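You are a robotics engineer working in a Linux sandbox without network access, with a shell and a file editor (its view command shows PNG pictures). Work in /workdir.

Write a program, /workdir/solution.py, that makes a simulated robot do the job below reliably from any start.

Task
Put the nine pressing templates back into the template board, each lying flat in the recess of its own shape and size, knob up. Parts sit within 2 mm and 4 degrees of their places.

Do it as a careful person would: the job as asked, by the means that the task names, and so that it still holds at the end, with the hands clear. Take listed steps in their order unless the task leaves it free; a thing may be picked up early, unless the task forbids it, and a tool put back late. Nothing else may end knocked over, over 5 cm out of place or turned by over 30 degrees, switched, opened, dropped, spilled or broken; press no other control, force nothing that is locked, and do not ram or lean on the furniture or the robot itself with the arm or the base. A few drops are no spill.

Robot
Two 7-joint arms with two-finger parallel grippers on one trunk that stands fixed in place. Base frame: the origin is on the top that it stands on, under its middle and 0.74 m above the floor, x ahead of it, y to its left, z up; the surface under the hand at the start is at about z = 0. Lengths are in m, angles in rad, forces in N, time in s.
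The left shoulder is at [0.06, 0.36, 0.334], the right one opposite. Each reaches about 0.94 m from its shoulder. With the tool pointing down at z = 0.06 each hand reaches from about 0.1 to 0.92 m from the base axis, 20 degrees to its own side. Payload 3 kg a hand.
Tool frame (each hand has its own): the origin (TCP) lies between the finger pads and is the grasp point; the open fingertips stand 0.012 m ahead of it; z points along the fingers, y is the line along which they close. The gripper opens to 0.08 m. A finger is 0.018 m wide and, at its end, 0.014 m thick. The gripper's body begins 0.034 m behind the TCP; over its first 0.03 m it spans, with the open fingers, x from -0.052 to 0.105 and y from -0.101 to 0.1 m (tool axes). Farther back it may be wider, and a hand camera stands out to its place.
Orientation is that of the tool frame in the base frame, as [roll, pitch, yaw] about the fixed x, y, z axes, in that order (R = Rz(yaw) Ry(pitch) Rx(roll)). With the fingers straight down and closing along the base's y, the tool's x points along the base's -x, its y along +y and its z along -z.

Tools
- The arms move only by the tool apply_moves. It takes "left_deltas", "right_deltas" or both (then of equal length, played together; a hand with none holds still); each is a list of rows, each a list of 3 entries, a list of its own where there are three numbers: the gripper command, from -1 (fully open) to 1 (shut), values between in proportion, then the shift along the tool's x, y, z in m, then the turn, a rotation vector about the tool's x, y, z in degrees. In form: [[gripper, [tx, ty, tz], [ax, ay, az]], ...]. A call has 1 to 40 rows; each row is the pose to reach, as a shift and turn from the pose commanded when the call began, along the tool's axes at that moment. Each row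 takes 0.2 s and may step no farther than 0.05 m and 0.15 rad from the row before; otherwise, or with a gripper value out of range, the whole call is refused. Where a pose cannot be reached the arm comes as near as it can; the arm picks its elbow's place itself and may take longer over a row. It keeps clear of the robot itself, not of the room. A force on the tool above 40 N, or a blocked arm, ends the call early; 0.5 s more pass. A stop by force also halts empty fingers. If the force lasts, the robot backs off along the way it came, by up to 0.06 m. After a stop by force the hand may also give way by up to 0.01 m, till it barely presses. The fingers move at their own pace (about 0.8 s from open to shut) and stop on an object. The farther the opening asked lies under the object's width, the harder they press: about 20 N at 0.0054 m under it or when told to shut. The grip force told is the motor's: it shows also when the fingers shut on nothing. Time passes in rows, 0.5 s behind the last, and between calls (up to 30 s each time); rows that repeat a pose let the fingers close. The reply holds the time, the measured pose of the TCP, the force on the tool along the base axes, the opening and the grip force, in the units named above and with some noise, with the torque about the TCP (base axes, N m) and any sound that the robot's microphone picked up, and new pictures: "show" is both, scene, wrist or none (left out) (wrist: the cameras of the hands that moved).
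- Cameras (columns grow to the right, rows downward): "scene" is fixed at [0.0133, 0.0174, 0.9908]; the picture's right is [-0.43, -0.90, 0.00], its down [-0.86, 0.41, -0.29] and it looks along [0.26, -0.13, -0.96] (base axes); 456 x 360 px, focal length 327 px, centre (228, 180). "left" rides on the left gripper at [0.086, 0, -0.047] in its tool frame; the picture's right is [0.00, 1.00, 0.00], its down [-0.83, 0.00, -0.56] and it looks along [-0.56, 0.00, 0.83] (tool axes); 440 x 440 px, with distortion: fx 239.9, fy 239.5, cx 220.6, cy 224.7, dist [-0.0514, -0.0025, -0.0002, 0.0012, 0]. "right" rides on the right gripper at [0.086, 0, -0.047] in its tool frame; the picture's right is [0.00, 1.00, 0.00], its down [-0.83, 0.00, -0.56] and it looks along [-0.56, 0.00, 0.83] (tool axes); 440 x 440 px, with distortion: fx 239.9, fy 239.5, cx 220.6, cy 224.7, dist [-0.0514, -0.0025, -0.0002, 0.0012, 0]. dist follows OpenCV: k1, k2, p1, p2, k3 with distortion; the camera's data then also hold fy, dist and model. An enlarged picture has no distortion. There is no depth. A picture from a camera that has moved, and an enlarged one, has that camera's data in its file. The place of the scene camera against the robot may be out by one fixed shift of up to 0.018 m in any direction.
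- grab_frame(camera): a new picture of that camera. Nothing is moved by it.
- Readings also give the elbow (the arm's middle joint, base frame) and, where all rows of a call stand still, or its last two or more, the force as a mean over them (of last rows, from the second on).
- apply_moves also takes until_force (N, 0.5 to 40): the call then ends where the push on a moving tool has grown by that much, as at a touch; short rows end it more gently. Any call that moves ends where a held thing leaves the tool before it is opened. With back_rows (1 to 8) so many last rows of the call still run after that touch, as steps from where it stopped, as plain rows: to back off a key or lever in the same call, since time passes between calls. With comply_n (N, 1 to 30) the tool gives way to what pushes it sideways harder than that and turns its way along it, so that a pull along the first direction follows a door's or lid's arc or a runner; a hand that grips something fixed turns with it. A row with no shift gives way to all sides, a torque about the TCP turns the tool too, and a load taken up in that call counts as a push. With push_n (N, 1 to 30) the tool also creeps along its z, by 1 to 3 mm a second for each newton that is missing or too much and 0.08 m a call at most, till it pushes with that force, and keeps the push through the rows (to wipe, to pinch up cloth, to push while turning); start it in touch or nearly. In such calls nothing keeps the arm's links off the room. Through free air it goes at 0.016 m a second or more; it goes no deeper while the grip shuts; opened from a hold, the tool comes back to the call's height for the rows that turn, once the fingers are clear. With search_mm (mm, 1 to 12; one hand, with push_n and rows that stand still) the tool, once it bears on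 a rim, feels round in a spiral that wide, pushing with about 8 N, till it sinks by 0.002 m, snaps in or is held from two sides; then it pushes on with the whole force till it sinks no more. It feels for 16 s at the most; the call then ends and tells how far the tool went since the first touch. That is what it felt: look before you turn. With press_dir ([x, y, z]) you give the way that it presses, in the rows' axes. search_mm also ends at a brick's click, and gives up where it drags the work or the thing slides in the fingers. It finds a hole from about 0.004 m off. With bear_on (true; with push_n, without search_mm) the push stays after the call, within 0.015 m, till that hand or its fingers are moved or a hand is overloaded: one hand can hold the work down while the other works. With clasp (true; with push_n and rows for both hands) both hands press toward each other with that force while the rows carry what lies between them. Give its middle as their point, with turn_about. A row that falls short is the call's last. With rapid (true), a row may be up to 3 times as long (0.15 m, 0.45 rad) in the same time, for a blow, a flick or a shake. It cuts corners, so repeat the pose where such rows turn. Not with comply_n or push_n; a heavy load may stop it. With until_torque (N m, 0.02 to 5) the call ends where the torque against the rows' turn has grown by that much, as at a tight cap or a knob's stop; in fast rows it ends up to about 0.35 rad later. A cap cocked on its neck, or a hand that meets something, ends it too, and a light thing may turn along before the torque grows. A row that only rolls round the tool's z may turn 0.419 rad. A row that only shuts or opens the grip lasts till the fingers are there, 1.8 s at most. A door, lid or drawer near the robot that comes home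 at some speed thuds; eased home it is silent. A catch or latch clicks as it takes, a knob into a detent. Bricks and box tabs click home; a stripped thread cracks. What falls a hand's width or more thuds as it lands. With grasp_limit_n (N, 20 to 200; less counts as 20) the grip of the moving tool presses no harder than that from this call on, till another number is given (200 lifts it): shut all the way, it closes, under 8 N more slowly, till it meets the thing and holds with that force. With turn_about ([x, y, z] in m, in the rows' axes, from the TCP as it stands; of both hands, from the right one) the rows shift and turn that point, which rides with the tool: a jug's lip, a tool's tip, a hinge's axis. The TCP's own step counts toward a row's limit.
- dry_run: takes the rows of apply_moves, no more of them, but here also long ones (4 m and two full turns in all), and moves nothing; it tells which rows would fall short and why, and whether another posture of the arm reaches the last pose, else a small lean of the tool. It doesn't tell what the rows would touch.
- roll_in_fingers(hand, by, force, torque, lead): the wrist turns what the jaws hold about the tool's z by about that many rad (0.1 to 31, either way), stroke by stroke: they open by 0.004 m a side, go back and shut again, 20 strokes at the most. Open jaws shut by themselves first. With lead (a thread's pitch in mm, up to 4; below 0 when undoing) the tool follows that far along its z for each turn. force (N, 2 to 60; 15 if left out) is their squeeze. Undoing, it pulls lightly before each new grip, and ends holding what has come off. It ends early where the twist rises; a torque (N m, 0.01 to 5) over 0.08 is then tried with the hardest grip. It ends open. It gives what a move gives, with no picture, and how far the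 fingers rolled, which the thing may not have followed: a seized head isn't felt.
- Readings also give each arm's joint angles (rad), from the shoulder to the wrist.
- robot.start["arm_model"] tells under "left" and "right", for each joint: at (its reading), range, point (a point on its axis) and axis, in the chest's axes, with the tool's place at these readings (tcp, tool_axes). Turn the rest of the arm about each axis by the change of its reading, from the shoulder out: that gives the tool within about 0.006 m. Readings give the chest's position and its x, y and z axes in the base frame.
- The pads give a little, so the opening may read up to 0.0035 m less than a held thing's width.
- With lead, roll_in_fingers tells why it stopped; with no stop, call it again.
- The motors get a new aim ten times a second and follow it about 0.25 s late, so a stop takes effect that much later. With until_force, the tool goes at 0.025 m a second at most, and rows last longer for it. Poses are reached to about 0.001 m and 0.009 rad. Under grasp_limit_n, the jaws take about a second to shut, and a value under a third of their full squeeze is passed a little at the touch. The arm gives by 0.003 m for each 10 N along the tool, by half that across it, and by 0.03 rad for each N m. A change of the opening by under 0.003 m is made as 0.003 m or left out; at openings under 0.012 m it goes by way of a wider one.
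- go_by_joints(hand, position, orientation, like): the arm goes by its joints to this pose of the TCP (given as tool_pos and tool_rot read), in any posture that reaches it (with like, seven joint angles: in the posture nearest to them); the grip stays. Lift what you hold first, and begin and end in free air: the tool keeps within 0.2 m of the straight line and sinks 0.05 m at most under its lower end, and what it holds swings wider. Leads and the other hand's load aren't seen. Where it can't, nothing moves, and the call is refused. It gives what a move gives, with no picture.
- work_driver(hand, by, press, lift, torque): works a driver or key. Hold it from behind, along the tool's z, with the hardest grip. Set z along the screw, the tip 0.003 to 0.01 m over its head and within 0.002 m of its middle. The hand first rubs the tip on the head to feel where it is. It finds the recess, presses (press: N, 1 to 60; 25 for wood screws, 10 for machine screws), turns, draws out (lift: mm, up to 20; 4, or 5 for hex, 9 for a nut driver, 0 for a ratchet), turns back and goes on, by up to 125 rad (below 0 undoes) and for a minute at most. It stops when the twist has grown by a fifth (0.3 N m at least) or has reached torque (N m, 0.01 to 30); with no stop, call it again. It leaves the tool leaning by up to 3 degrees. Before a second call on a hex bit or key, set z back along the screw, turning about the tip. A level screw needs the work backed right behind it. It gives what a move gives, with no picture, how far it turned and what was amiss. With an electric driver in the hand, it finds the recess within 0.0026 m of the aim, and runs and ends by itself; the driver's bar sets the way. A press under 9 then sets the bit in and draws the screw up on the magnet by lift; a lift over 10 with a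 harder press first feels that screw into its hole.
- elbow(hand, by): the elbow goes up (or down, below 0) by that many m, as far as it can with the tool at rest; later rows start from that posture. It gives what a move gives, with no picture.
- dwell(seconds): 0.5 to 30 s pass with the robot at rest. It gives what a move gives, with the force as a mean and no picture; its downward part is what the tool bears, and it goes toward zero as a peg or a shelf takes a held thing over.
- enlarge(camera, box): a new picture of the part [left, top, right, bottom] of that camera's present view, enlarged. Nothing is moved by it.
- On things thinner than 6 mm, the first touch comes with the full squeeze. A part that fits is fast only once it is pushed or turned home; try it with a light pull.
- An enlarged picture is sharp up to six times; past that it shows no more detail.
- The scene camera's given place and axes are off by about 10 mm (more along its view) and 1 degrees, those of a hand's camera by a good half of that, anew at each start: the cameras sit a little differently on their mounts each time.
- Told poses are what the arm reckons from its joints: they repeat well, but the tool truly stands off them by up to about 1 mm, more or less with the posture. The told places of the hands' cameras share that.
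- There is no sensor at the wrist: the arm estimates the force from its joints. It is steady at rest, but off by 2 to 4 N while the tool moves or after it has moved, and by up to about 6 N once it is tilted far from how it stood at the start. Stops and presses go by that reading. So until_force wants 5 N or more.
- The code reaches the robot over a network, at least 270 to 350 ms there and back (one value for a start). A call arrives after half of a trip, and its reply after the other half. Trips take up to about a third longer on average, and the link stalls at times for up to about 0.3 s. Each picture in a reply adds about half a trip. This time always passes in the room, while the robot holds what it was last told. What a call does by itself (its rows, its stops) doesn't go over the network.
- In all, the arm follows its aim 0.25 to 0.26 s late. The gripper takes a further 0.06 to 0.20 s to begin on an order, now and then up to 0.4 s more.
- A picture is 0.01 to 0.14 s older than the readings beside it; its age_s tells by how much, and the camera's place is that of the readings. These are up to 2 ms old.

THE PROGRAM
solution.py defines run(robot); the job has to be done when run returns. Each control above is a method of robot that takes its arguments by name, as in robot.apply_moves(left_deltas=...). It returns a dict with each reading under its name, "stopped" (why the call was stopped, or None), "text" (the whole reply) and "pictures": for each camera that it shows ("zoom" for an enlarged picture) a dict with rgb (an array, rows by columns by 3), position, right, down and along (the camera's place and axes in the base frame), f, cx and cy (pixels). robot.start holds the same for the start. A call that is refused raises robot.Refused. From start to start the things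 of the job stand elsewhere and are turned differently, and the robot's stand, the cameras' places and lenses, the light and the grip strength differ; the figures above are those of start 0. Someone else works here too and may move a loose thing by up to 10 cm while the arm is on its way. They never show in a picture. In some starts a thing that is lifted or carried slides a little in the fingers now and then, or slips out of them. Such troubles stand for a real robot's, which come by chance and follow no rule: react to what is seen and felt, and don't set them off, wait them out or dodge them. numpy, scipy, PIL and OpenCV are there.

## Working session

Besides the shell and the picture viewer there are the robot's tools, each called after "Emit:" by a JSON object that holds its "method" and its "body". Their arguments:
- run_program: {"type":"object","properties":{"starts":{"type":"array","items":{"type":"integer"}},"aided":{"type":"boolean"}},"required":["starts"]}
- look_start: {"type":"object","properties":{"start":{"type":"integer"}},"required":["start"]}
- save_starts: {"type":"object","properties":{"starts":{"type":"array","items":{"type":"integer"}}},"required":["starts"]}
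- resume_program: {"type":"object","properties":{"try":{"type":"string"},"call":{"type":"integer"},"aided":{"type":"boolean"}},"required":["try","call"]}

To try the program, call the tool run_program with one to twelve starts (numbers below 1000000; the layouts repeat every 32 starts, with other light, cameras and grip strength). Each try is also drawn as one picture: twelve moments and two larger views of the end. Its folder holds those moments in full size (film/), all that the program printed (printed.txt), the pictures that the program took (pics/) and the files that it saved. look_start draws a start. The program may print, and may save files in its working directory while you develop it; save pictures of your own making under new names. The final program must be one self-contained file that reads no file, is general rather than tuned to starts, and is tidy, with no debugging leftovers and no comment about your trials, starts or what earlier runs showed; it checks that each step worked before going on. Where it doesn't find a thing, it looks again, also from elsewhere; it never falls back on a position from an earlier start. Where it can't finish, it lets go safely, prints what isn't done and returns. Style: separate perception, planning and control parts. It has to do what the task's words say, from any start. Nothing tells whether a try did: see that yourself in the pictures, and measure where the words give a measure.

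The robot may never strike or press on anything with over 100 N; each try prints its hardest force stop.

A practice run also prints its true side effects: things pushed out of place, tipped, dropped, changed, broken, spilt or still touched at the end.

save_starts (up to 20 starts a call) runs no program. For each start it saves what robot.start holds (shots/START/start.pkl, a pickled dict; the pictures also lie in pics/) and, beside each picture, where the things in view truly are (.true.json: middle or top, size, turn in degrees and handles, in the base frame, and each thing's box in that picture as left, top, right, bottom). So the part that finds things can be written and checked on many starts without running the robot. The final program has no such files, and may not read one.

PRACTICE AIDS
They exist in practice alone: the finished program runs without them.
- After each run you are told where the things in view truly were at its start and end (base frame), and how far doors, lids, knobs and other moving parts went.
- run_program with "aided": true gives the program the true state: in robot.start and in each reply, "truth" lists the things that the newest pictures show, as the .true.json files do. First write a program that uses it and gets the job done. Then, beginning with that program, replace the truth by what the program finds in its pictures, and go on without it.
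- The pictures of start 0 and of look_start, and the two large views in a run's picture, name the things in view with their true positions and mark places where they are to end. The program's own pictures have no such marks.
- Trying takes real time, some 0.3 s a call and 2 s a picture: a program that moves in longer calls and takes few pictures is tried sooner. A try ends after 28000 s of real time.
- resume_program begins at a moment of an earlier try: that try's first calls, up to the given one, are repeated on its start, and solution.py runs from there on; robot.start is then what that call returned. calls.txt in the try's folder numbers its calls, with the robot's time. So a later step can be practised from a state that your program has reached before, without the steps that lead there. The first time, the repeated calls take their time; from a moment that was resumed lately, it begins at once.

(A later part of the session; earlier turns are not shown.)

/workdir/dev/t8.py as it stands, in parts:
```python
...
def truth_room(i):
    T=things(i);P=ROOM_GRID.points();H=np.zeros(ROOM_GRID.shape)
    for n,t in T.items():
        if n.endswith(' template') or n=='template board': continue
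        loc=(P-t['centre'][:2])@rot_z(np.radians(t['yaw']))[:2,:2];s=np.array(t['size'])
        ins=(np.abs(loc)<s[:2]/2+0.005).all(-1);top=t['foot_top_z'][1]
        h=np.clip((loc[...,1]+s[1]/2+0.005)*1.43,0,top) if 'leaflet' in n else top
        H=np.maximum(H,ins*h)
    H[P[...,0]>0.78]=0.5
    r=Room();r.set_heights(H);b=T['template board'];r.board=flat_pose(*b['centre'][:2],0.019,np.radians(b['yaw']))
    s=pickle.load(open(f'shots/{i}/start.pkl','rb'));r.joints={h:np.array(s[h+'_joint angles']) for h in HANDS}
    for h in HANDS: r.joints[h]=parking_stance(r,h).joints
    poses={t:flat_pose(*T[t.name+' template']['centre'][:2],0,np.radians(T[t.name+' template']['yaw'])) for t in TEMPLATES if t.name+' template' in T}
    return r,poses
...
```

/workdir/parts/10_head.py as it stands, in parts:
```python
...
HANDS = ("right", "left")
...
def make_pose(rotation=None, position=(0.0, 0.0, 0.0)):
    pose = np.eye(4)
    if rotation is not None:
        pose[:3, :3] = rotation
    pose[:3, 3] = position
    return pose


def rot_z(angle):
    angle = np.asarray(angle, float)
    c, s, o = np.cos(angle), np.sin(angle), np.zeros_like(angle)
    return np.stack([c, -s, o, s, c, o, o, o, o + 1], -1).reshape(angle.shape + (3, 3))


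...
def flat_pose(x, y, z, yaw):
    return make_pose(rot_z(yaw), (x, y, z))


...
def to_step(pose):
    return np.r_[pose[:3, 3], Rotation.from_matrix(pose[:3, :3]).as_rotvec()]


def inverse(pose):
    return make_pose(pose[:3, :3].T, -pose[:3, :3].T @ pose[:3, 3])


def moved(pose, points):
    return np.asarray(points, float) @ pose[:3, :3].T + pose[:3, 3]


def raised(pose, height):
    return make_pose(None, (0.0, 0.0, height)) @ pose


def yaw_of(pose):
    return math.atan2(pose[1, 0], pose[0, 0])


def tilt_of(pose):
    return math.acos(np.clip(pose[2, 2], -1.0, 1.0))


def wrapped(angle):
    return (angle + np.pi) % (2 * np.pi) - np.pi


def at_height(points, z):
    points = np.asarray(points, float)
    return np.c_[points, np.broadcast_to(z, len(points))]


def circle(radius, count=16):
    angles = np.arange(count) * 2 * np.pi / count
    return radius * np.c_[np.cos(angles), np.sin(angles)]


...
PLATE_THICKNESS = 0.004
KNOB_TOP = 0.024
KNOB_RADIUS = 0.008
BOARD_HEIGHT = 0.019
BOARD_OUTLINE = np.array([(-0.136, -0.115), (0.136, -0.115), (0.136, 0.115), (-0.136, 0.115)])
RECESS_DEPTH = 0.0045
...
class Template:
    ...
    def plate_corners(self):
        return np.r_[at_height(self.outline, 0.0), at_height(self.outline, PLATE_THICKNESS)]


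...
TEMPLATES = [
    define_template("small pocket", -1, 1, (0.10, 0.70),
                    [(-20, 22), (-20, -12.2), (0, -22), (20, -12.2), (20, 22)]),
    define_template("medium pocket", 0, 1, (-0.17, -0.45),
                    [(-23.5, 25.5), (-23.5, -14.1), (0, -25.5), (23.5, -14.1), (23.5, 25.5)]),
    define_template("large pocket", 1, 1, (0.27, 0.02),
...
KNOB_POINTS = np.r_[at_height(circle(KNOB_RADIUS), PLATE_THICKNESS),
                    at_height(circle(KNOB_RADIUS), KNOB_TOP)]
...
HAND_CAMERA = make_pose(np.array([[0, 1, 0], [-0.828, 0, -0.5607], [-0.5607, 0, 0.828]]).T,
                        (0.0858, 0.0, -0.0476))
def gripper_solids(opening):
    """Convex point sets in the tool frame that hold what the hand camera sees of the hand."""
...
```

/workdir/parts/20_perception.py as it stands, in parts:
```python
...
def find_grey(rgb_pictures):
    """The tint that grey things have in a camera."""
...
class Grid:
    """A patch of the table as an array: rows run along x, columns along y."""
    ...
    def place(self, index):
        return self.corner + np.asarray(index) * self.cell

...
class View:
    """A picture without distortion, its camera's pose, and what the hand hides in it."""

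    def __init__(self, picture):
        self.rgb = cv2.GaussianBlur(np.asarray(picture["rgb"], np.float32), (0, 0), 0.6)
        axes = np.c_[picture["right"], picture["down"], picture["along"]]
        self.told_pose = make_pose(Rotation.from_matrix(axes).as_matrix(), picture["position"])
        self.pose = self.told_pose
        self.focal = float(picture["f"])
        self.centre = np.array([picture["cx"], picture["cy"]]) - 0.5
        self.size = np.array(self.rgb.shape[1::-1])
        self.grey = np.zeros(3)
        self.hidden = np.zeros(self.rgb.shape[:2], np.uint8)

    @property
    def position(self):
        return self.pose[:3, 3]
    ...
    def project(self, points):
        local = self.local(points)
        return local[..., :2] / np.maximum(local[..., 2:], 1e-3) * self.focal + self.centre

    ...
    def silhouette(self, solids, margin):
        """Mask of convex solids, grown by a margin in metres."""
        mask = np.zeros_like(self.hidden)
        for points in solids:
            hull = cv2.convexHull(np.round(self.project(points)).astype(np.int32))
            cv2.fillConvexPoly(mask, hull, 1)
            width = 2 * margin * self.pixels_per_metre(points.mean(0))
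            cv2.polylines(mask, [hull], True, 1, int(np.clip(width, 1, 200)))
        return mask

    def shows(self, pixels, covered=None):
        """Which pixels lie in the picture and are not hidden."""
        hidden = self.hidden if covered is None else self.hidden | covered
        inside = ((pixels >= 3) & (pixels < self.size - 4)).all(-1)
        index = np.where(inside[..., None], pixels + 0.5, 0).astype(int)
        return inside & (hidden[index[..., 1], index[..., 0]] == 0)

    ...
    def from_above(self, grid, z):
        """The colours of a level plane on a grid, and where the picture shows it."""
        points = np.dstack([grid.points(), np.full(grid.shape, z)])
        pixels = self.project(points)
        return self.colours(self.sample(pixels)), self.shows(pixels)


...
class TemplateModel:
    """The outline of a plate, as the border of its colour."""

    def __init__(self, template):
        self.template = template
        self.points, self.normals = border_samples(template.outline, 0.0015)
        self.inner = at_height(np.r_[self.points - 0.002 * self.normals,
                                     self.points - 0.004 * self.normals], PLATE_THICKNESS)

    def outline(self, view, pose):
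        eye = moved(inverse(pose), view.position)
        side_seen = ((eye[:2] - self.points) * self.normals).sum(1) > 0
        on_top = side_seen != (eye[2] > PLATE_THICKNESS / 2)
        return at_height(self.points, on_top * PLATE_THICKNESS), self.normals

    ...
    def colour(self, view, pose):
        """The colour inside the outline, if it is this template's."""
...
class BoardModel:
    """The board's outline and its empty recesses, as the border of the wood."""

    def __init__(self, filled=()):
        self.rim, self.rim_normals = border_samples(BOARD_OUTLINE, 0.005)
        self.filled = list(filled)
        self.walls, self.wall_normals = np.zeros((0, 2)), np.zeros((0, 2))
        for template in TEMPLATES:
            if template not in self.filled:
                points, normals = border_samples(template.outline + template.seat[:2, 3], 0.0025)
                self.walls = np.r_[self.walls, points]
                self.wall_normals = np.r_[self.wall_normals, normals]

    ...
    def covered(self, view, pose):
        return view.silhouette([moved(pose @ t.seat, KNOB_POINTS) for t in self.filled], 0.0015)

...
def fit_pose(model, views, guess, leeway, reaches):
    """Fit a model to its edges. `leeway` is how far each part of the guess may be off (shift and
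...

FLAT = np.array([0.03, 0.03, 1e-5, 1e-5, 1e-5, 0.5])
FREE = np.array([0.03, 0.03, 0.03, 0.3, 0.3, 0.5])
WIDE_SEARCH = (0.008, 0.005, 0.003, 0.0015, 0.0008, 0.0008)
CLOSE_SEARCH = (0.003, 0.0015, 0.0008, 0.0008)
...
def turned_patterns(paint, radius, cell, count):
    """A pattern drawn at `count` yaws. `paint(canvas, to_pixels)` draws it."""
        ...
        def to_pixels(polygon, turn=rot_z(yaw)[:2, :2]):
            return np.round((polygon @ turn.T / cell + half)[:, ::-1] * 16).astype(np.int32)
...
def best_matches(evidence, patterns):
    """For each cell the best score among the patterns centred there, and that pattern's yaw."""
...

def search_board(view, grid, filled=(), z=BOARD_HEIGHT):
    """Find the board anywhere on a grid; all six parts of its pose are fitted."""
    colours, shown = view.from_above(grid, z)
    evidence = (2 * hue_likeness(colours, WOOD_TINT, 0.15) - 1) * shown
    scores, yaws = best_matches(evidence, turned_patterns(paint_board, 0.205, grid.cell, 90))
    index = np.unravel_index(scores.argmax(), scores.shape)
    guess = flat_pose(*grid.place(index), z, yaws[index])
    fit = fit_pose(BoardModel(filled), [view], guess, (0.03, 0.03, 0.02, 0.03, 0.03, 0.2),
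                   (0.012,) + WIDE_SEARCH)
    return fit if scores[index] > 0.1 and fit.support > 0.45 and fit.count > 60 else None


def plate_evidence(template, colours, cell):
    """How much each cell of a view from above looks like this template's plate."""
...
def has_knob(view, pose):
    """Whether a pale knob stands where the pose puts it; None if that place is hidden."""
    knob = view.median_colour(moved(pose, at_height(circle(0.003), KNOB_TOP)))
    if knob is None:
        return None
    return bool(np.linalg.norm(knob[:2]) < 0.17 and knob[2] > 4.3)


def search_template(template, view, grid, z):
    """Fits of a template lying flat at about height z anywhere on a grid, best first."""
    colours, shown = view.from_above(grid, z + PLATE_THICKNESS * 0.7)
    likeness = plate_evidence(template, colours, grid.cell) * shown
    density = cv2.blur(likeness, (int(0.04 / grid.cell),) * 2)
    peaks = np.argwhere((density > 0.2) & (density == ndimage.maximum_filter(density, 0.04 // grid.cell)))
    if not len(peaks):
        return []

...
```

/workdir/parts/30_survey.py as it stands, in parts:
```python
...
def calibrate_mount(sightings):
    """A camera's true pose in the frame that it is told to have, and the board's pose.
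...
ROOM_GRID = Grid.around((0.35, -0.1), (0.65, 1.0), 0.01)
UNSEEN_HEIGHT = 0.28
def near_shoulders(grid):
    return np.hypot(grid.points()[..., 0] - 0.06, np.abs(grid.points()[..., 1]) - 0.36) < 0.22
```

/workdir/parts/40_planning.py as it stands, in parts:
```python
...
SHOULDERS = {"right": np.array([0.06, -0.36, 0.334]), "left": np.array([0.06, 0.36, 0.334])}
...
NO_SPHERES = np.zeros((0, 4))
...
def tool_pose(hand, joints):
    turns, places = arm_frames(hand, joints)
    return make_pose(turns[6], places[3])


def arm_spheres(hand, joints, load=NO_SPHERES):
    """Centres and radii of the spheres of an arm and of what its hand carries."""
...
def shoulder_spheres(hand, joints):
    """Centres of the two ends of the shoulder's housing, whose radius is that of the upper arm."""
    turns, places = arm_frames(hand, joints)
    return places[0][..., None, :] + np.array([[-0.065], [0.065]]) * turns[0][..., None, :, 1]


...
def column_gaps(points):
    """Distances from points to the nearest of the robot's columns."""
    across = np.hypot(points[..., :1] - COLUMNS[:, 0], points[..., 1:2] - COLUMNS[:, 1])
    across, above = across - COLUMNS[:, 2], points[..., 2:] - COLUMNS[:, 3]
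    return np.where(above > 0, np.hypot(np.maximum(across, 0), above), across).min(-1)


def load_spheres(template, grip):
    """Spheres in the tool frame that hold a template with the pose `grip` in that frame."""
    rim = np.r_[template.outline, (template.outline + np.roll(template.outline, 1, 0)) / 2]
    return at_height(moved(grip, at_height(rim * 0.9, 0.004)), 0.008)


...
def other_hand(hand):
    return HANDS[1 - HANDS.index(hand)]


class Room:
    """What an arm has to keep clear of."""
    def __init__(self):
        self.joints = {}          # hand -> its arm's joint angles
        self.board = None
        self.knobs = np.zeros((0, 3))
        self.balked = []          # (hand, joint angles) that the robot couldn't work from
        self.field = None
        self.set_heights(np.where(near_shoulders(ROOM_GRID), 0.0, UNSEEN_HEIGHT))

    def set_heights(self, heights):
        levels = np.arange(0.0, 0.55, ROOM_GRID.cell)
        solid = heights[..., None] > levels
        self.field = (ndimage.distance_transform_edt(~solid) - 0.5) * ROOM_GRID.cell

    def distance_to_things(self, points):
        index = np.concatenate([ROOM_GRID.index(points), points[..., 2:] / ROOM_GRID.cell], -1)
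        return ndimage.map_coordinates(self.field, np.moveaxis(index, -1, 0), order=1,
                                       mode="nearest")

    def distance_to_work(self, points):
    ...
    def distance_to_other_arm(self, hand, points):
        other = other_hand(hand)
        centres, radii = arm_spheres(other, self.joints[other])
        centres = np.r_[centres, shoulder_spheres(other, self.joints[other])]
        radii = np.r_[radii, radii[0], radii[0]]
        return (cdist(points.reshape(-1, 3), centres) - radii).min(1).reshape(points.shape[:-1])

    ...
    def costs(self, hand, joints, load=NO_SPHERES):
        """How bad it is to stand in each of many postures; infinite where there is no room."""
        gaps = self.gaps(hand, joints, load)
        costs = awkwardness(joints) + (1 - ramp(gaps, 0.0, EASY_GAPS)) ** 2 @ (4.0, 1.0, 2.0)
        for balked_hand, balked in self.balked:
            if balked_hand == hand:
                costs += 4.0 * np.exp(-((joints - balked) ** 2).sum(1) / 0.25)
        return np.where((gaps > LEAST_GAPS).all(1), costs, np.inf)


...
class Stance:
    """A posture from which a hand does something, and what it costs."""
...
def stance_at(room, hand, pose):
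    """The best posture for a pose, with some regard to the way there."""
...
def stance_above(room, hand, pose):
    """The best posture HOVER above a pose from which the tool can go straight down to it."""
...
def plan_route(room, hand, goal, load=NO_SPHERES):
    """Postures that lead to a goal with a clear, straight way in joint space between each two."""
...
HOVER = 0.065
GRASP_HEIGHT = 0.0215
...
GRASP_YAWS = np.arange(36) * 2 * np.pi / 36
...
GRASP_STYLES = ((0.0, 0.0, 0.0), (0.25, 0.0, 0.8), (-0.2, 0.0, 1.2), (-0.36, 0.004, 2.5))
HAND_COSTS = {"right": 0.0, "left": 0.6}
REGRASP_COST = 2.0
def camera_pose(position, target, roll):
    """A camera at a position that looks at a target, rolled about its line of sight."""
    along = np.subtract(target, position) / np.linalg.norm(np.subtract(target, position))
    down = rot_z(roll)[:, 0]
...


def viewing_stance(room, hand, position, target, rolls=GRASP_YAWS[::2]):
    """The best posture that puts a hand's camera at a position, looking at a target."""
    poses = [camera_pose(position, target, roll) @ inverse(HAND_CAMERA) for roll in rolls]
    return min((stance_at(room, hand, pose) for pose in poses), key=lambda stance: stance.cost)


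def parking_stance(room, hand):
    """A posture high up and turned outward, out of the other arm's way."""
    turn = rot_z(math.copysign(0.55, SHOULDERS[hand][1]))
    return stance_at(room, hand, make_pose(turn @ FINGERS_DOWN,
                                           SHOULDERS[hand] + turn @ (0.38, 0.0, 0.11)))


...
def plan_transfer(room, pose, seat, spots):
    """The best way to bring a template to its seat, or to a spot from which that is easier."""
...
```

```bash
cd /workdir; cat >> parts/30_survey.py <<'E'


def plane_warp(view, partner, z):
    """The homography from one view's pixels to another's by way of a level plane."""
    pixels = np.array([(0, 0), (1, 0), (1, 1), (0, 1)]) * 100.0 + view.centre - 50
    rays = view.rays(pixels)
    points = view.position + rays * (z - view.position[2]) / rays[:, 2:]
    return cv2.getPerspectiveTransform(pixels.astype(np.float32),
                                       partner.project(points).astype(np.float32))


def stereo_heights(view, partners):
    """For each pixel the height at which it best matches nearby views; nan where that is unsure."""
    def window(values):
        return cv2.blur(values, (7, 7))

    def shades(source):
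        return np.log(source.rgb.mean(2) + 20.0) - 4.5

    def blocked(source):
        return cv2.dilate(np.pad(source.hidden[1:-1, 1:-1], 1, constant_values=1), np.ones((9, 9)))

    def warped(image, warp, outside):
        return cv2.warpPerspective(image, warp, tuple(view.size), borderValue=outside,
                                   flags=cv2.INTER_LINEAR | cv2.WARP_INVERSE_MAP)

    own = shades(view)
    mean = window(own)
    contrast = np.sqrt(np.maximum(window(own * own) - mean * mean, 1e-5))
    others = [(partner, shades(partner), blocked(partner)) for partner in partners]
    nearness = np.linspace(1 / 1.5, 1 / 0.13, 120)
    scores = np.empty((len(nearness),) + own.shape, np.float32)
    for score, z in zip(scores, view.position[2] - 1 / nearness):
        score[:] = 1.0
        for partner, image, unusable in others:
            warp = plane_warp(view, partner, z)
            other = warped(image, warp, 0.0)
            other_mean = window(other)
            other_contrast = np.sqrt(np.maximum(window(other * other) - other_mean ** 2, 1e-5))
            match = ((window(own * other) - mean * other_mean)
                     / (0.5 * (contrast ** 2 + other_contrast ** 2)))
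            np.minimum(score, np.where(warped(unusable, warp, 1), -1.0, match), out=score)

    best = scores.argmax(0).clip(1, len(nearness) - 2)[None]
    before, top, after = (np.take_along_axis(scores, best + k, 0)[0] for k in (-1, 0, 1))
    steps = best[0] + np.clip(0.5 * (after - before) / np.maximum(2 * top - before - after, 1e-6),
                              -1, 1)
    for k in range(-4, 5):
        np.put_along_axis(scores, (best + k).clip(0, len(nearness) - 1), -1.0, 0)
    sure = ((top > 0.7) & (1 - scores.max(0) > 2.0 * (1 - top) + 0.03) & (contrast > 0.025)
            & (np.minimum(before, after) > 0) & (blocked(view) == 0))
    steps = np.where(sure, 8 * steps, -1).astype(np.int16)
    steps = cv2.filterSpeckles(steps, -1, 40, 8)[0]
    heights = view.position[2] - 1 / np.interp(steps / 8, np.arange(len(nearness)), nearness)
    return np.where(steps >= 0, heights, np.nan)


def disc(radius):
    return cv2.getStructuringElement(cv2.MORPH_ELLIPSE, (2 * radius + 1,) * 2)


def map_heights(stereo_views, is_known):
    """Heights on ROOM_GRID from (view, its stereo heights). `is_known` tells the points that
    belong to things modelled otherwise. What no view shows counts as high."""
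    measured = np.zeros(ROOM_GRID.shape, np.float32)
    seen = near_shoulders(ROOM_GRID)
    ground = np.dstack([ROOM_GRID.points(), np.zeros(ROOM_GRID.shape)])
    for view, heights in stereo_views:
        pixels = np.argwhere(np.nan_to_num(heights) > 0.02)
        rays = view.rays(pixels[:, ::-1].astype(float))
        points = view.position + rays * (heights[tuple(pixels.T)] - view.position[2])[:, None] / rays[:, 2:]
        index = np.round(ROOM_GRID.index(points)).astype(int)
        keep = ((index >= 0) & (index < ROOM_GRID.shape)).all(1) & ~is_known(points)
        counts, tops = np.zeros(ROOM_GRID.shape), np.zeros_like(measured)
        np.add.at(counts, tuple(index[keep].T), 1)
        np.maximum.at(tops, tuple(index[keep].T), points[keep, 2])
        measured = np.maximum(measured, tops * (counts >= 4))
        tall = np.zeros_like(view.hidden)
        tall[tuple(pixels[keep & (points[:, 2] > 0.04)].T)] = 1
        seen |= view.shows(view.project(ground), cv2.morphologyEx(tall, cv2.MORPH_CLOSE, disc(20)))
    measured = cv2.morphologyEx(measured, cv2.MORPH_CLOSE, disc(2))
    unseen = cv2.morphologyEx((~seen & (measured == 0)).astype(np.uint8), cv2.MORPH_OPEN, disc(4))
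    return np.where(unseen, UNSEEN_HEIGHT, measured)


def map_bare_table(views, grid, samples):
    """Which cells of a grid look like the table does at some sample points."""
    colours, shown = zip(*(view.from_above(grid, 0.0) for view in views))
    masked = np.ma.masked_array(colours, ~np.array(shown)[..., None].repeat(3, -1))
    colours = np.ma.median(masked, 0).filled(0.0)
    index = np.round(grid.index(samples)).astype(int).clip(0, np.array(grid.shape) - 1)
    table = np.median(colours[tuple(index.T)], 0)
    lightness = colours[..., 2].astype(np.float32)
    smooth = cv2.morphologyEx(lightness, cv2.MORPH_GRADIENT, disc(1)) < 0.15
    return (smooth & (np.linalg.norm(colours[..., :2] - table[:2], axis=-1) < 0.06)
            & (np.abs(lightness - table[2]) < 0.6))
E
python3 - <<'E'
s=open('/workdir/parts/20_perception.py').read()
a=s.index('def search_template')
s=s[:a]+'''def nearest_views(views, point, count):
    """The views that show a point and its surroundings largest."""
    around = point + at_height(circle(0.03, 6), 0.0)
    showing = [view for view in views if view.shows(view.project(around)).sum() >= 4]
    return sorted(showing, key=lambda view: np.linalg.norm(view.position - point) / view.focal)[:count]


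def is_template(model, views, fit):
    """Whether a fit has the outline, the colour and the knob of its template."""
    return (fit.support > 0.55 and fit.count > 25
            and any(has_knob(view, fit.pose) and model.colour(view, fit.pose) is not None
                    for view in views))


def search_template(template, views, grid, z):
    """Fits of a template lying about flat at about height z anywhere on a grid."""
    likeness, shown = 0.0, 0
    for view in views:
        colours, in_view = view.from_above(grid, z + PLATE_THICKNESS)
        likeness, shown = likeness + plate_evidence(template, colours, grid.cell) * in_view, shown + in_view
    likeness, shown = likeness / np.maximum(shown, 1), shown > 0
    size = int(0.04 / grid.cell)
    density = cv2.blur(likeness, (size, size))
    peaks = np.argwhere((density > 0.15) & (density == ndimage.maximum_filter(density, size)))

    def paint(canvas, to_pixels):
        outline = to_pixels(template.outline)
        cv2.polylines(canvas, [outline], True, -1.0, size // 2, shift=4)
        cv2.fillConvexPoly(canvas, outline, 1.5, shift=4)
        cv2.fillConvexPoly(canvas, to_pixels(circle(0.01)), 0.0, shift=4)

    patterns = list(turned_patterns(paint, 0.054, grid.cell, 60))
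    evidence, half, guesses = (2 * likeness - 1) * shown, int(0.07 / grid.cell), []
    for peak in sorted(peaks, key=lambda peak: -density[tuple(peak)])[:30]:
        low = np.maximum(peak - half, 0)
        patch = evidence[low[0]:peak[0] + half + 1, low[1]:peak[1] + half + 1]
        for first in range(0, len(patterns), 10):
            scores, yaws = best_matches(patch, patterns[first:first + 10])
            index = np.unravel_index(scores.argmax(), scores.shape)
            guesses.append((scores[index], flat_pose(*grid.place(low + index), z, yaws[index])))

    model, fits, tried = TemplateModel(template), [], []
    for score, guess in sorted(guesses, key=lambda option: -option[0]):
        near = nearest_views(views, guess[:3, 3], 2)
        if (score > 0.3 and len(tried) < 12 and any(has_knob(view, guess) for view in near)
                and not any(is_near(guess, other, 0.006, 0.25) for other in tried)):
            tried.append(guess)
            fit = fit_pose(model, near, guess, LYING, WIDE_SEARCH[1:])
            if is_template(model, near, fit):
                fits.append(fit)
    return fits
'''
s=s.replace('''FLAT = np.array([0.03, 0.03, 1e-5, 1e-5, 1e-5, 0.5])
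''','''FLAT = np.array([0.03, 0.03, 0.001, 0.002, 0.002, 0.5])
LYING = np.array([0.03, 0.03, 0.003, 0.02, 0.02, 0.5])
''')
s=s.replace('''    def __init__(self, template):
        self.template = template
        self.points''','''    def __init__(self, template, sunk=False):
        self.template, self.sunk = template, sunk
        self.points''')
s=s.replace("on_top = side_seen != (eye[2] > PLATE_THICKNESS / 2)","on_top = self.sunk | (side_seen != (eye[2] > PLATE_THICKNESS / 2))")
s=s.replace('''        self.hidden = np.zeros(self.rgb.shape[:2], np.uint8)

''','''        self.hidden = np.zeros(self.rgb.shape[:2], np.uint8)
        self.tool, self.opening = tool, opening

''').replace("def __init__(self, picture):","def __init__(self, picture, tool=None, opening=None):")
s=s.replace('''    def __init__(self, filled=()):
        self.rim,''','''    def __init__(self, filled=(), loose=()):
        """`loose` holds (template, pose) of those that may hide a part of the board."""
        self.loose = [moved(pose, points) for template, pose in loose
                      for points in (template.plate_corners(), KNOB_POINTS)]
        self.rim,''')
s=s.replace('''        return view.silhouette([moved(pose @ t.seat, KNOB_POINTS) for t in self.filled], 0.0015)''','''        knobs = [moved(pose @ template.seat, KNOB_POINTS) for template in self.filled]
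        return view.silhouette(knobs + self.loose, 0.002)''')
s=s.replace('''        for points in solids:
            hull''','''        for points in solids:
            if self.local(points)[:, 2].min() < 0.003:
                continue
            hull''')
s=s.replace('''def search_board(view, grid, filled=(), z=BOARD_HEIGHT):
    """Find the board anywhere on a grid; all six parts of its pose are fitted."""
    colours, shown = view.from_above(grid, z)''','''def search_board(model, view, grid):
    """Find the board anywhere on a grid; all six parts of its pose are fitted."""
    colours, shown = view.from_above(grid, BOARD_HEIGHT)''').replace("guess = flat_pose(*grid.place(index), z, yaws[index])\n    fit = fit_pose(BoardModel(filled), [view]","guess = flat_pose(*grid.place(index), BOARD_HEIGHT, yaws[index])\n    fit = fit_pose(model, [view]")
s+='''

def refit_template(template, views, guess):
    """The pose of a loose template near a guess: level, unless it is seen not to be."""
    model = TemplateModel(template)
    fit = fit_pose(model, views, guess, FREE, WIDE_SEARCH)
    level = flat_pose(*fit.pose[:3, 3], yaw_of(fit.pose))
    flat = fit_pose(model, views, level, FLAT + (0, 0, 0.01, 0, 0, 0), CLOSE_SEARCH)
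    if tilt_of(fit.pose) < 0.04 or flat.support > fit.support - 0.03:
        fit = flat
    return fit if is_template(model, views, fit) else None


STEADY_GRIP = np.array([0.0015, 0.0015, 0.0005, 0.008, 0.008, 0.1])
SLIPPED_GRIP = np.array([0.004, 0.004, 0.004, 0.12, 0.12, 0.4])


def fit_grip(template, view, grip):
    """The fit of a held template whose pose in the tool frame was last `grip`."""
    model, guess = TemplateModel(template), view.tool @ grip
    steady = fit_pose(model, [view], guess, STEADY_GRIP, CLOSE_SEARCH)
    if steady.support > 0.92:
        return steady
    turns = [guess @ make_pose(rot_z(turn)) for turn in (0.0, -0.25, 0.25)]
    slipped = max((fit_pose(model, [view], turned, SLIPPED_GRIP, WIDE_SEARCH) for turned in turns),
                  key=lambda fit: fit.count)
    return slipped if slipped.support > steady.support + 0.12 else steady


SEAT_LEEWAY = np.array([0.003, 0.003, 0.003, 0.06, 0.06, 0.1])


def is_seated(template, views, board):
    """Whether a template is seen lying flat in its recess."""
    seat, model = board @ template.seat, TemplateModel(template, sunk=True)
    fit = fit_pose(model, views, seat, SEAT_LEEWAY, CLOSE_SEARCH)
    step = to_step(inverse(seat) @ fit.pose)
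    return (is_template(model, views, fit) and np.linalg.norm(step[:2]) < 0.0017
            and abs(step[2]) < 0.0016 and np.linalg.norm(step[3:5]) < 0.05 and abs(step[5]) < 0.05)
'''
open('/workdir/parts/20_perception.py','w').write(s)
s=open('/workdir/parts/10_head.py').read()
s=s.replace('''def wrapped(angle):''','''def is_near(pose, other, distance, angle):
    step = to_step(inverse(pose) @ other)
    return np.linalg.norm(step[:3]) < distance and np.linalg.norm(step[3:]) < angle


def wrapped(angle):''')
open('/workdir/parts/10_head.py','w').write(s)
s=open('/workdir/parts/40_planning.py').read()
s=s.replace('''        self.joints = {}          # hand -> its arm's joint angles
''','''        self.joints = {}          # hand -> its arm's joint angles
        self.resting = {}         # hand -> its arm's joint angles while the other arm moves
''').replace("arm_spheres(other, self.joints[other])","arm_spheres(other, self.resting[other])").replace("shoulder_spheres(other, self.joints[other])","shoulder_spheres(other, self.resting[other])")
s=s.replace("@ (4.0, 1.0, 2.0)","@ (4.0, 1.0, 3.0)").replace('"left": 0.6}','"left": 1.0}')
a=s.index('def viewing_stance');b=s.index('def parking_stance')
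s=s[:a]+'''def viewing_stance(room, hand, target, offset, rolls=GRASP_YAWS[::2]):
    """The best posture in which a hand's camera looks at a target from about a given offset."""
    outward = np.r_[target[:2] - SHOULDERS[hand][:2], 0.0]
    outward /= np.linalg.norm(outward)
    best = Stance(np.inf)
    for shift, rise in ((0, 0), (-0.07, 0), (0.07, 0), (0, 0.08), (-0.15, 0.04), (0.14, 0.08),
                        (-0.26, 0.08), (-0.4, 0.12)):
        detour = 12 * math.hypot(shift, rise)
        if detour < best.cost:
            position = target + offset + shift * outward + (0.0, 0.0, rise)
            for roll in rolls:
                pose = camera_pose(position, target, roll) @ inverse(HAND_CAMERA)
                stance = stance_at(room, hand, pose)
                if stance.cost + detour < best.cost:
                    best = Stance(stance.cost + detour, stance.joints)
    return best


'''+s[b:]
open('/workdir/parts/40_planning.py','w').write(s)
s=open('/workdir/dev/t8.py').read()
s=s.replace("    for h in HANDS: r.joints[h]=parking_stance(r,h).joints","    r.resting=dict(r.joints)\n    for h in HANDS: r.resting[h]=r.joints[h]=parking_stance(r,h).joints")
open('/workdir/dev/t8.py','w').write(s)
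E
cat > parts/50_control.py <<'E'


# ---------------------------------------------------------------------------
# Control
# ---------------------------------------------------------------------------

FULL_OPENING = 0.08
KNOB_OPENING = 0.038
TOUCH_FORCE = 8.0


class Setback(Exception):
    """A step didn't work out."""


class Balk(Setback):
    """The robot can't make a move from the posture chosen."""


class Arms:
    """The robot's moves and its latest readings."""

    def __init__(self, robot):
        self.robot, self.readings = robot, robot.start
        self.grips = dict.fromkeys(HANDS, -1.0)

    def call(self, name, **arguments):
        """Returns why the call was stopped, if it was."""
        try:
            self.readings = getattr(self.robot, name)(**arguments)
        except self.robot.Refused as refusal:
            raise Balk(f"{name} was refused: {refusal}") from None
        return self.readings["stopped"]

    def tool(self, hand):
        rotation = Rotation.from_euler("xyz", self.readings[hand + "_tool_rot"]).as_matrix()
        return make_pose(rotation, self.readings[hand + "_tool_pos"])

    def joints(self, hand):
        return np.array(self.readings[hand + "_joint angles"], float)

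    def opening(self, hand):
        return float(self.readings[hand + "_gripper_width"])

    def holds_knob(self, hand):
        return KNOB_RADIUS < self.opening(hand) < 2 * KNOB_RADIUS + 0.003

    def row(self, hand, step):
        return [self.grips[hand], step[:3].tolist(), np.degrees(step[3:]).tolist()]

    def rows(self, hand, target, pace):
        step = to_step(inverse(self.tool(hand)) @ target)
        count = math.ceil(max(np.linalg.norm(step[:3]) / pace, np.linalg.norm(step[3:]) / 0.1, 1))
        return [self.row(hand, step * share) for share in np.linspace(0, 1, min(count, 38) + 1)[1:]]

    def can_reach(self, hand, targets):
        rows = [self.row(hand, to_step(inverse(self.tool(hand)) @ target)) for target in targets]
        try:
            return "every row is in reach" in self.robot.dry_run(**{hand + "_deltas": rows})["text"]
        except self.robot.Refused:
            return False

    def move(self, hand, target, pace=0.015, **options):
        """A straight move, by `pace` metres a row. Returns why it was stopped, if it was."""
        rows = self.rows(hand, target, pace)
        return self.call("apply_moves", **{hand + "_deltas": rows + rows[-1:]}, show="none",
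                         **options)

    def move_exactly(self, hand, target):
        """A straight move through free air, with corrections of what is left over."""
        for _ in range(4):
            stopped = self.move(hand, target)
            if stopped:
                raise Setback(f"the move was stopped: {stopped}")
            if is_near(self.tool(hand), target, 0.0004, 0.006):
                return
        if not is_near(self.tool(hand), target, 0.0015, 0.02):
            raise Balk("the hand didn't get to its place")

    def swing(self, hand, joints):
        """A move in joint space."""
        pose = tool_pose(hand, joints)
        stopped = self.call("go_by_joints", hand=hand, position=pose[:3, 3].tolist(),
                            orientation=Rotation.from_matrix(pose[:3, :3]).as_euler("xyz").tolist(),
                            like=joints.tolist())
        if stopped:
            raise Setback(f"the move was stopped: {stopped}")

    def set_opening(self, hand, opening):
        grip = 1 - 2 * opening / FULL_OPENING
        if grip != self.grips[hand]:
            self.grips[hand] = grip
            self.call("apply_moves", **{hand + "_deltas": [self.row(hand, np.zeros(6))]},
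                      show="none")

    def feel_in(self, hand):
        """Feel round for a recess while pressing down."""
        rows = [self.row(hand, np.zeros(6))] * 3
        down = self.tool(hand)[:3, :3].T @ (0.0, 0.0, -1.0)
        self.call("apply_moves", **{hand + "_deltas": rows}, show="none", push_n=TOUCH_FORCE,
                  search_mm=4, press_dir=down.tolist())

    def rest(self):
        self.call("dwell", seconds=0.6)


class Cameras:
    """The robot's pictures, as views with what is known of each camera applied."""

    def __init__(self, arms):
        self.arms = arms
        self.mounts = {}
        self.whole_pictures = {camera: [] for camera in HANDS}
        self.greys = {camera: np.zeros(3) for camera in HANDS}

    def scene(self):
        view = View(self.arms.robot.grab_frame(camera="scene")["pictures"]["scene"])
        view.grey = find_grey([view.rgb])
        return view

    def shoot(self, hand, centre=None, radius=None):
        """A hand camera's whole picture, or the part that shows a ball about a point."""
        self.arms.rest()
        box = self.box(hand, centre, radius)
        picture = self.arms.robot.enlarge(camera=hand, box=box)["pictures"]["zoom"]
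        view = View(picture, self.arms.tool(hand), self.arms.opening(hand))
        if centre is None and hand not in self.mounts:
            self.whole_pictures[hand].append(view.rgb)
            self.greys[hand] = find_grey(self.whole_pictures[hand])
        return self.adjusted(hand, view)

    def box(self, hand, centre, radius):
        lens = self.arms.robot.start["pictures"][hand]
        size = np.array(lens["rgb"].shape[1::-1])
        if centre is None:
            return [0, 0, *size.tolist()]
        camera = self.arms.tool(hand) @ HAND_CAMERA @ self.mounts.get(hand, np.eye(4))
        local = moved(inverse(camera), centre)
        scale = lens["f"] / max(local[2], 0.02)
        half = int(np.clip(radius * scale, size.min() / 12 + 1, size.min() / 2))
        middle = np.clip(local[:2] * scale + (lens["cx"], lens["cy"]), half, size - half).astype(int)
        return np.r_[middle - half, middle + half].tolist()

    def adjusted(self, hand, view):
        view.pose = view.told_pose @ self.mounts.get(hand, np.eye(4))
        view.grey = self.greys[hand]
        solids = [moved(view.tool, points) for points in gripper_solids(view.opening)]
        view.hidden = view.silhouette(solids, 0.0012 if hand in self.mounts else 0.007)
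        return view
E
cat > parts/60_job.py <<'E'


# ---------------------------------------------------------------------------
# The job
# ---------------------------------------------------------------------------

SURVEY_HEIGHT = 0.44
STEREO_BASE = 0.05
SPOT_RADIUS = 0.05
ATTEMPTS = 7
ROUNDS = 3


@dataclass
class Load:
    """A template in a hand."""
    hand: str
    template: Template
    grip: np.ndarray          # its pose in the tool frame
    origin: np.ndarray        # where it was taken from
    spot: np.ndarray = None   # where on the table it is to go, if not into its recess
    misses: int = 0


class Job:
    def __init__(self, robot):
        self.arms = Arms(robot)
        self.cameras = Cameras(self.arms)
        self.room = Room()
        self.loose = {}           # template -> its pose, for those that lie about and are found
        self.seated = set()
        self.load = None
        self.parked = set()
        self.stations = []        # points of the table that the survey looks down on
        self.table_grid, self.bare = None, None

    # -- the whole --

    def run(self):
        self.clear_view()
        self.survey()
        for _ in range(ROUNDS):
            for template in self.order():
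                self.put_back(template)
            self.check_board()
            if len(self.seated) == len(TEMPLATES):
                break

    def order(self):
        """Those lying on the board first, then each hand's share, the easy ones first."""
        def rank(template):
            if template not in self.loose:
                return 4, 0.0
            transfer = self.plan(template, [])
            if self.loose[template][2, 3] > PLATE_THICKNESS:
                return 0, transfer.cost
            return (3 if transfer.hand is None else 1 + HANDS.index(transfer.hand)), transfer.cost

        return sorted((template for template in TEMPLATES if template not in self.seated), key=rank)

    def put_back(self, template):
        for _ in range(ATTEMPTS):
            try:
                if self.load is None:
                    if template not in self.loose and not self.find(template):
                        return
                    if template not in self.seated:
                        self.fetch(template)
                if self.load is not None:
                    self.insert() if self.load.spot is None else self.set_down()
                if template in self.seated:
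                    print(f"{template.name}: in its recess")
                    return
            except Setback as setback:
                print(f"{template.name}: {setback}")
                self.recover()
        self.free_hand()

    def recover(self):
        """Notice a lost load, and get the hands off the table."""
        if self.load is not None and not self.arms.holds_knob(self.load.hand):
            print(f"{self.load.template.name}: it has left the fingers")
            self.load = None
        for hand in set(HANDS) - self.parked:
            if self.load is None:
                self.arms.set_opening(hand, KNOB_OPENING)
            tool = self.arms.tool(hand)
            if tool[2, 3] < GRASP_HEIGHT + HOVER - 0.01:
                self.arms.move(hand, raised(tool, GRASP_HEIGHT + HOVER + 0.01 - tool[2, 3]))

    def free_hand(self):
        """Lay down what is held: where it came from, else on any free spot."""
        if self.load is not None:
            for spot in [self.load.origin] + self.free_spots(self.load.hand):
                try:
                    self.load.spot = spot
                    self.set_down()
                except Setback:
                    self.recover()
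                if self.load is None:
                    return

    def finish(self):
        """Let go, take the hands away and tell what is left."""
        for step in (self.recover, self.free_hand, *(lambda h=hand: self.park(h) for hand in HANDS)):
            try:
                step()
            except Setback as setback:
                print(f"while clearing the hands: {setback}")
        left = [template.name for template in TEMPLATES if template not in self.seated]
        print("Not done: " + ", ".join(left) if left else "All nine templates are in their recesses.")

    # -- getting about --

    def update_room(self, without=None):
        self.room.joints = {hand: self.arms.joints(hand) for hand in HANDS}
        poses = [pose for template, pose in self.loose.items() if template is not without]
        poses += [self.room.board @ template.seat for template in self.seated]
        self.room.knobs = np.reshape([moved(pose, (0, 0, KNOB_TOP - KNOB_RADIUS))
                                      for pose in poses], (-1, 3))

    def travel(self, hand, stance):
        """Bring an arm into a stance, the other one being out of the way."""
        if stance.joints is None:
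            raise Setback("there is no room for the hand")
        if other_hand(hand) not in self.parked:
            self.park(other_hand(hand))
        self.parked.discard(hand)
        self.follow_route(hand, stance.joints)

    def follow_route(self, hand, goal):
        self.update_room()
        load = NO_SPHERES if self.load is None else load_spheres(self.load.template, self.load.grip)
        try:
            route = plan_route(self.room, hand, goal, load)
            if route is None:
                raise Balk("no route was found")
            for joints in route:
                self.arms.swing(hand, joints)
        except Balk:
            self.room.balked.append((hand, goal))
            raise
        finally:
            self.update_room()

    def park(self, hand):
        for attempt in range(3):
            if hand not in self.parked:
                self.update_room()
                stance = parking_stance(self.room, hand)
                try:
                    if stance.joints is None:
                        raise Setback("there is no room to park")
                    self.follow_route(hand, stance.joints)
                    self.parked.add(hand)
                except Balk:
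                    if attempt == 2:
                        raise
                finally:
                    self.room.resting[hand] = self.arms.joints(hand)

    def clear_view(self):
        """Lift both hands above whatever may stand on the table, then park them."""
        for hand in HANDS:
            tool = self.arms.tool(hand)
            self.arms.move(hand, raised(tool, max(UNSEEN_HEIGHT + 0.1 - tool[2, 3], 0.0)), pace=0.03)
        self.room.resting = {hand: self.arms.joints(hand) for hand in HANDS}
        for hand in reversed(HANDS):
            self.park(hand)

    def go_and_look(self, target, offset, hands=HANDS, rolls=GRASP_YAWS[::2]):
        """Point one of the hands' cameras at a target; returns that hand, or None."""
        for _ in range(2):
            self.update_room()
            stances = {hand: viewing_stance(self.room, hand, target, np.array(offset), rolls)
                       for hand in hands}
            hand = min(hands, key=lambda hand: stances[hand].cost + 2.0 * (hand in self.parked))
            try:
                self.travel(hand, stances[hand])
                return hand
            except Setback as setback:
                print(f"on the way to a viewpoint: {setback}")
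        return None

    # -- looking --

    def board_model(self, extra=()):
        return BoardModel(self.seated, list(self.loose.items()) + list(extra))

    def survey(self):
        """Find the board, map the things around it, and find the templates."""
        hand = HANDS[0]
        board = self.first_sight_of_board(hand)
        self.stations = [np.r_[board[:2, 3] + (x, y), 0.0] for x, ys in
                         ((0.06, (0.28, 0.0, -0.28)), (-0.14, (-0.28, 0.0, 0.28))) for y in ys]
        groups = [self.stereo_views(hand) for station in self.stations
                  if self.go_and_look(station, (0.0, 0.0, SURVEY_HEIGHT), [hand])]
        views = [group[0] for group in groups]
        self.room.board = board
        self.calibrate(hand, [view for group in groups for view in group[::2]])
        stereo = [(group[0], stereo_heights(*(lambda g: (g[0], g[1:]))(
            [self.cameras.adjusted(hand, view) for view in group]))) for group in groups]
        self.room.set_heights(map_heights(stereo, self.is_known))
        self.calibrate(hand, views + self.views_round_board(hand))
        views = [self.cameras.adjusted(hand, view) for view in views]
        self.table_grid = Grid.around(self.room.board[:2, 3] - (0.05, 0.0), (0.4, 0.55), 0.0025)
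        for template in TEMPLATES:
            self.search(template, views, self.table_grid)
        self.room.set_heights(map_heights(stereo, self.is_known))
        samples = [pose[:2, 3] + circle(0.05, 8) for pose in self.loose.values()]
        self.bare = map_bare_table(views, self.table_grid, np.concatenate(
            samples + [moved(self.room.board, at_height(1.15 * BOARD_OUTLINE, 0.0))[:, :2]]))

    def first_sight_of_board(self, hand):
        grid = Grid.around((0.4, 0.0), (0.5, 0.9), 0.004)
        fit = search_board(BoardModel(), self.cameras.scene(), grid)
        for y in (-0.2, -0.5, 0.1, 0.4):
            if fit is None and self.go_and_look(np.array([0.38, y, 0.0]), (0, 0, 0.5), [hand]):
                fit = search_board(BoardModel(), self.cameras.shoot(hand), grid)
        if fit is None:
            raise Setback("the board wasn't found")
        return flat_pose(*fit.pose[:2, 3], BOARD_HEIGHT, yaw_of(fit.pose))

    def stereo_views(self, hand):
        """Three pictures, from here and from two places close by."""
        start, views = self.arms.tool(hand), [self.cameras.shoot(hand)]
        outward = np.r_[start[:2, 3] - SHOULDERS[hand][:2], 0.0]
        outward *= math.copysign(STEREO_BASE, 0.45 - np.linalg.norm(outward)) / np.linalg.norm(outward)
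        for turn in (-0.7, 0.7):
            self.arms.move(hand, make_pose(None, rot_z(turn) @ outward) @ start, pace=0.03)
            views.append(self.cameras.shoot(hand))
        return views

    def is_known(self, points):
        """Which points belong to the robot, the board or a template."""
        on_board = moved(inverse(self.room.board), points)
        known = ((np.abs(on_board[:, :2]) < BOARD_OUTLINE.max(0) + 0.012).all(1)
                 & (on_board[:, 2] < 0.03))
        for pose in self.loose.values():
            known |= (np.linalg.norm(points[:, :2] - pose[:2, 3], axis=1) < 0.025) & (points[:, 2] < 0.05)
        for shoulder in SHOULDERS.values():
            known |= (np.linalg.norm(points[:, :2] - shoulder[:2], axis=1) < 0.16) & (points[:, 2] > 0.12)
        return known | (column_gaps(points) < 0.03)

    def views_round_board(self, hand):
        """Close pictures of the board, with the camera placed and rolled in different ways."""
        views, middle = [], self.room.board[:3, 3]
        facing = math.atan2(*(middle - SHOULDERS[hand])[1::-1])
        for offset, roll in (((-0.03, 0.1, 0.23), -1.0), ((-0.14, 0.0, 0.2), 0.0),
                             ((-0.03, -0.1, 0.23), 1.0)):
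            if self.go_and_look(middle, offset, [hand], facing + roll + np.array([0.0, -0.3, 0.3])):
                views.append(self.cameras.shoot(hand))
        return views

    def calibrate(self, hand, views):
        """Work out from pictures of the board how a hand's camera sits, and where the board is."""
        model, sightings = self.board_model(), []
        grid = Grid.around(self.room.board[:2, 3], 0.33, 0.004)
        for view in nearest_views(views, self.room.board[:3, 3], 6):
            fit = search_board(model, self.cameras.adjusted(hand, view), grid)
            if fit is not None:
                sightings.append((view, fit_pose(model, [view], fit.pose, FREE, CLOSE_SEARCH)))
        if len(sightings) < 2:
            raise Setback(f"the {hand} hand's camera doesn't see enough of the board")
        self.cameras.mounts[hand], self.room.board = calibrate_mount(sightings)

    def search(self, template, views, grid):
        """Look for a template on the table and on the board, and note where it is."""
        on_board = Grid.around(self.room.board[:2, 3], 0.2, grid.cell)
        fits = (search_template(template, views, grid, 0.0)
                + search_template(template, views, on_board, BOARD_HEIGHT - 0.002))
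        fits = [fit for fit in fits
                if self.room.distance_to_things(moved(fit.pose, [(0.0, 0.0, 0.07)]))[0] > 0.005]
        if fits:
            self.loose[template] = max(fits, key=lambda fit: fit.support).pose
        return bool(fits)

    def find(self, template):
        """Look for a template below the hand that was used last, then all over the table."""
        hands = [hand for hand in HANDS if hand in self.cameras.mounts]
        here = self.arms.tool(min(hands, key=lambda hand: hand in self.parked))[:3, 3] * (1, 1, 0)
        stations = sorted(self.stations, key=lambda station: np.linalg.norm(station - here))
        sights = [(here, (0.0, 0.0, 0.3))] + [(station, offset) for offset in
                                              ((0.0, 0.0, 0.36), (-0.1, 0.1, 0.3)) for station in stations]
        for target, offset in sights:
            hand = self.go_and_look(target, offset, hands)
            if hand and self.search(template, [self.cameras.shoot(hand)],
                                    Grid.around(target, 0.32, 0.002)):
                return True
        print(f"{template.name}: not found")
        return False

    def sight_board(self, hand, view, extra=()):
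        """The board's pose as a close picture shows it."""
        model = self.board_model(extra)
        fit = fit_pose(model, [view], self.room.board, (0.01, 0.01, 0.002, 0.004, 0.004, 0.05),
                       WIDE_SEARCH[1:])
        if fit.support < 0.5 or fit.count < 30:
            fit = search_board(model, self.cameras.shoot(hand),
                               Grid.around(self.room.board[:2, 3], 0.33, 0.003))
            if fit is not None:
                self.room.board = flat_pose(*fit.pose[:2, 3], self.room.board[2, 3], yaw_of(fit.pose))
            raise Setback("the board isn't seen where it was")
        self.room.board = flat_pose(*fit.pose[:2, 3], self.room.board[2, 3], yaw_of(fit.pose))
        return fit.pose

    def check_board(self):
        """Look at the whole board from two sides, and strike off what isn't seen in its recess."""
        hands, views = [hand for hand in HANDS if hand in self.cameras.mounts], []
        for side in (-1, 1):
            hand = self.go_and_look(self.room.board[:3, 3], (-0.05, 0.09 * side, 0.24), hands)
            if hand:
                views.append(self.cameras.shoot(hand, self.room.board[:3, 3], 0.17))
        for view in views:
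            fit = fit_pose(self.board_model(), [view], self.room.board, FREE, WIDE_SEARCH)
            if fit.support > 0.5:
                view.pose = self.room.board @ inverse(fit.pose) @ view.pose
        if views:
            for template in TEMPLATES:
                if is_seated(template, views, self.room.board):
                    self.seated.add(template)
                    self.loose.pop(template, None)
                elif template in self.seated:
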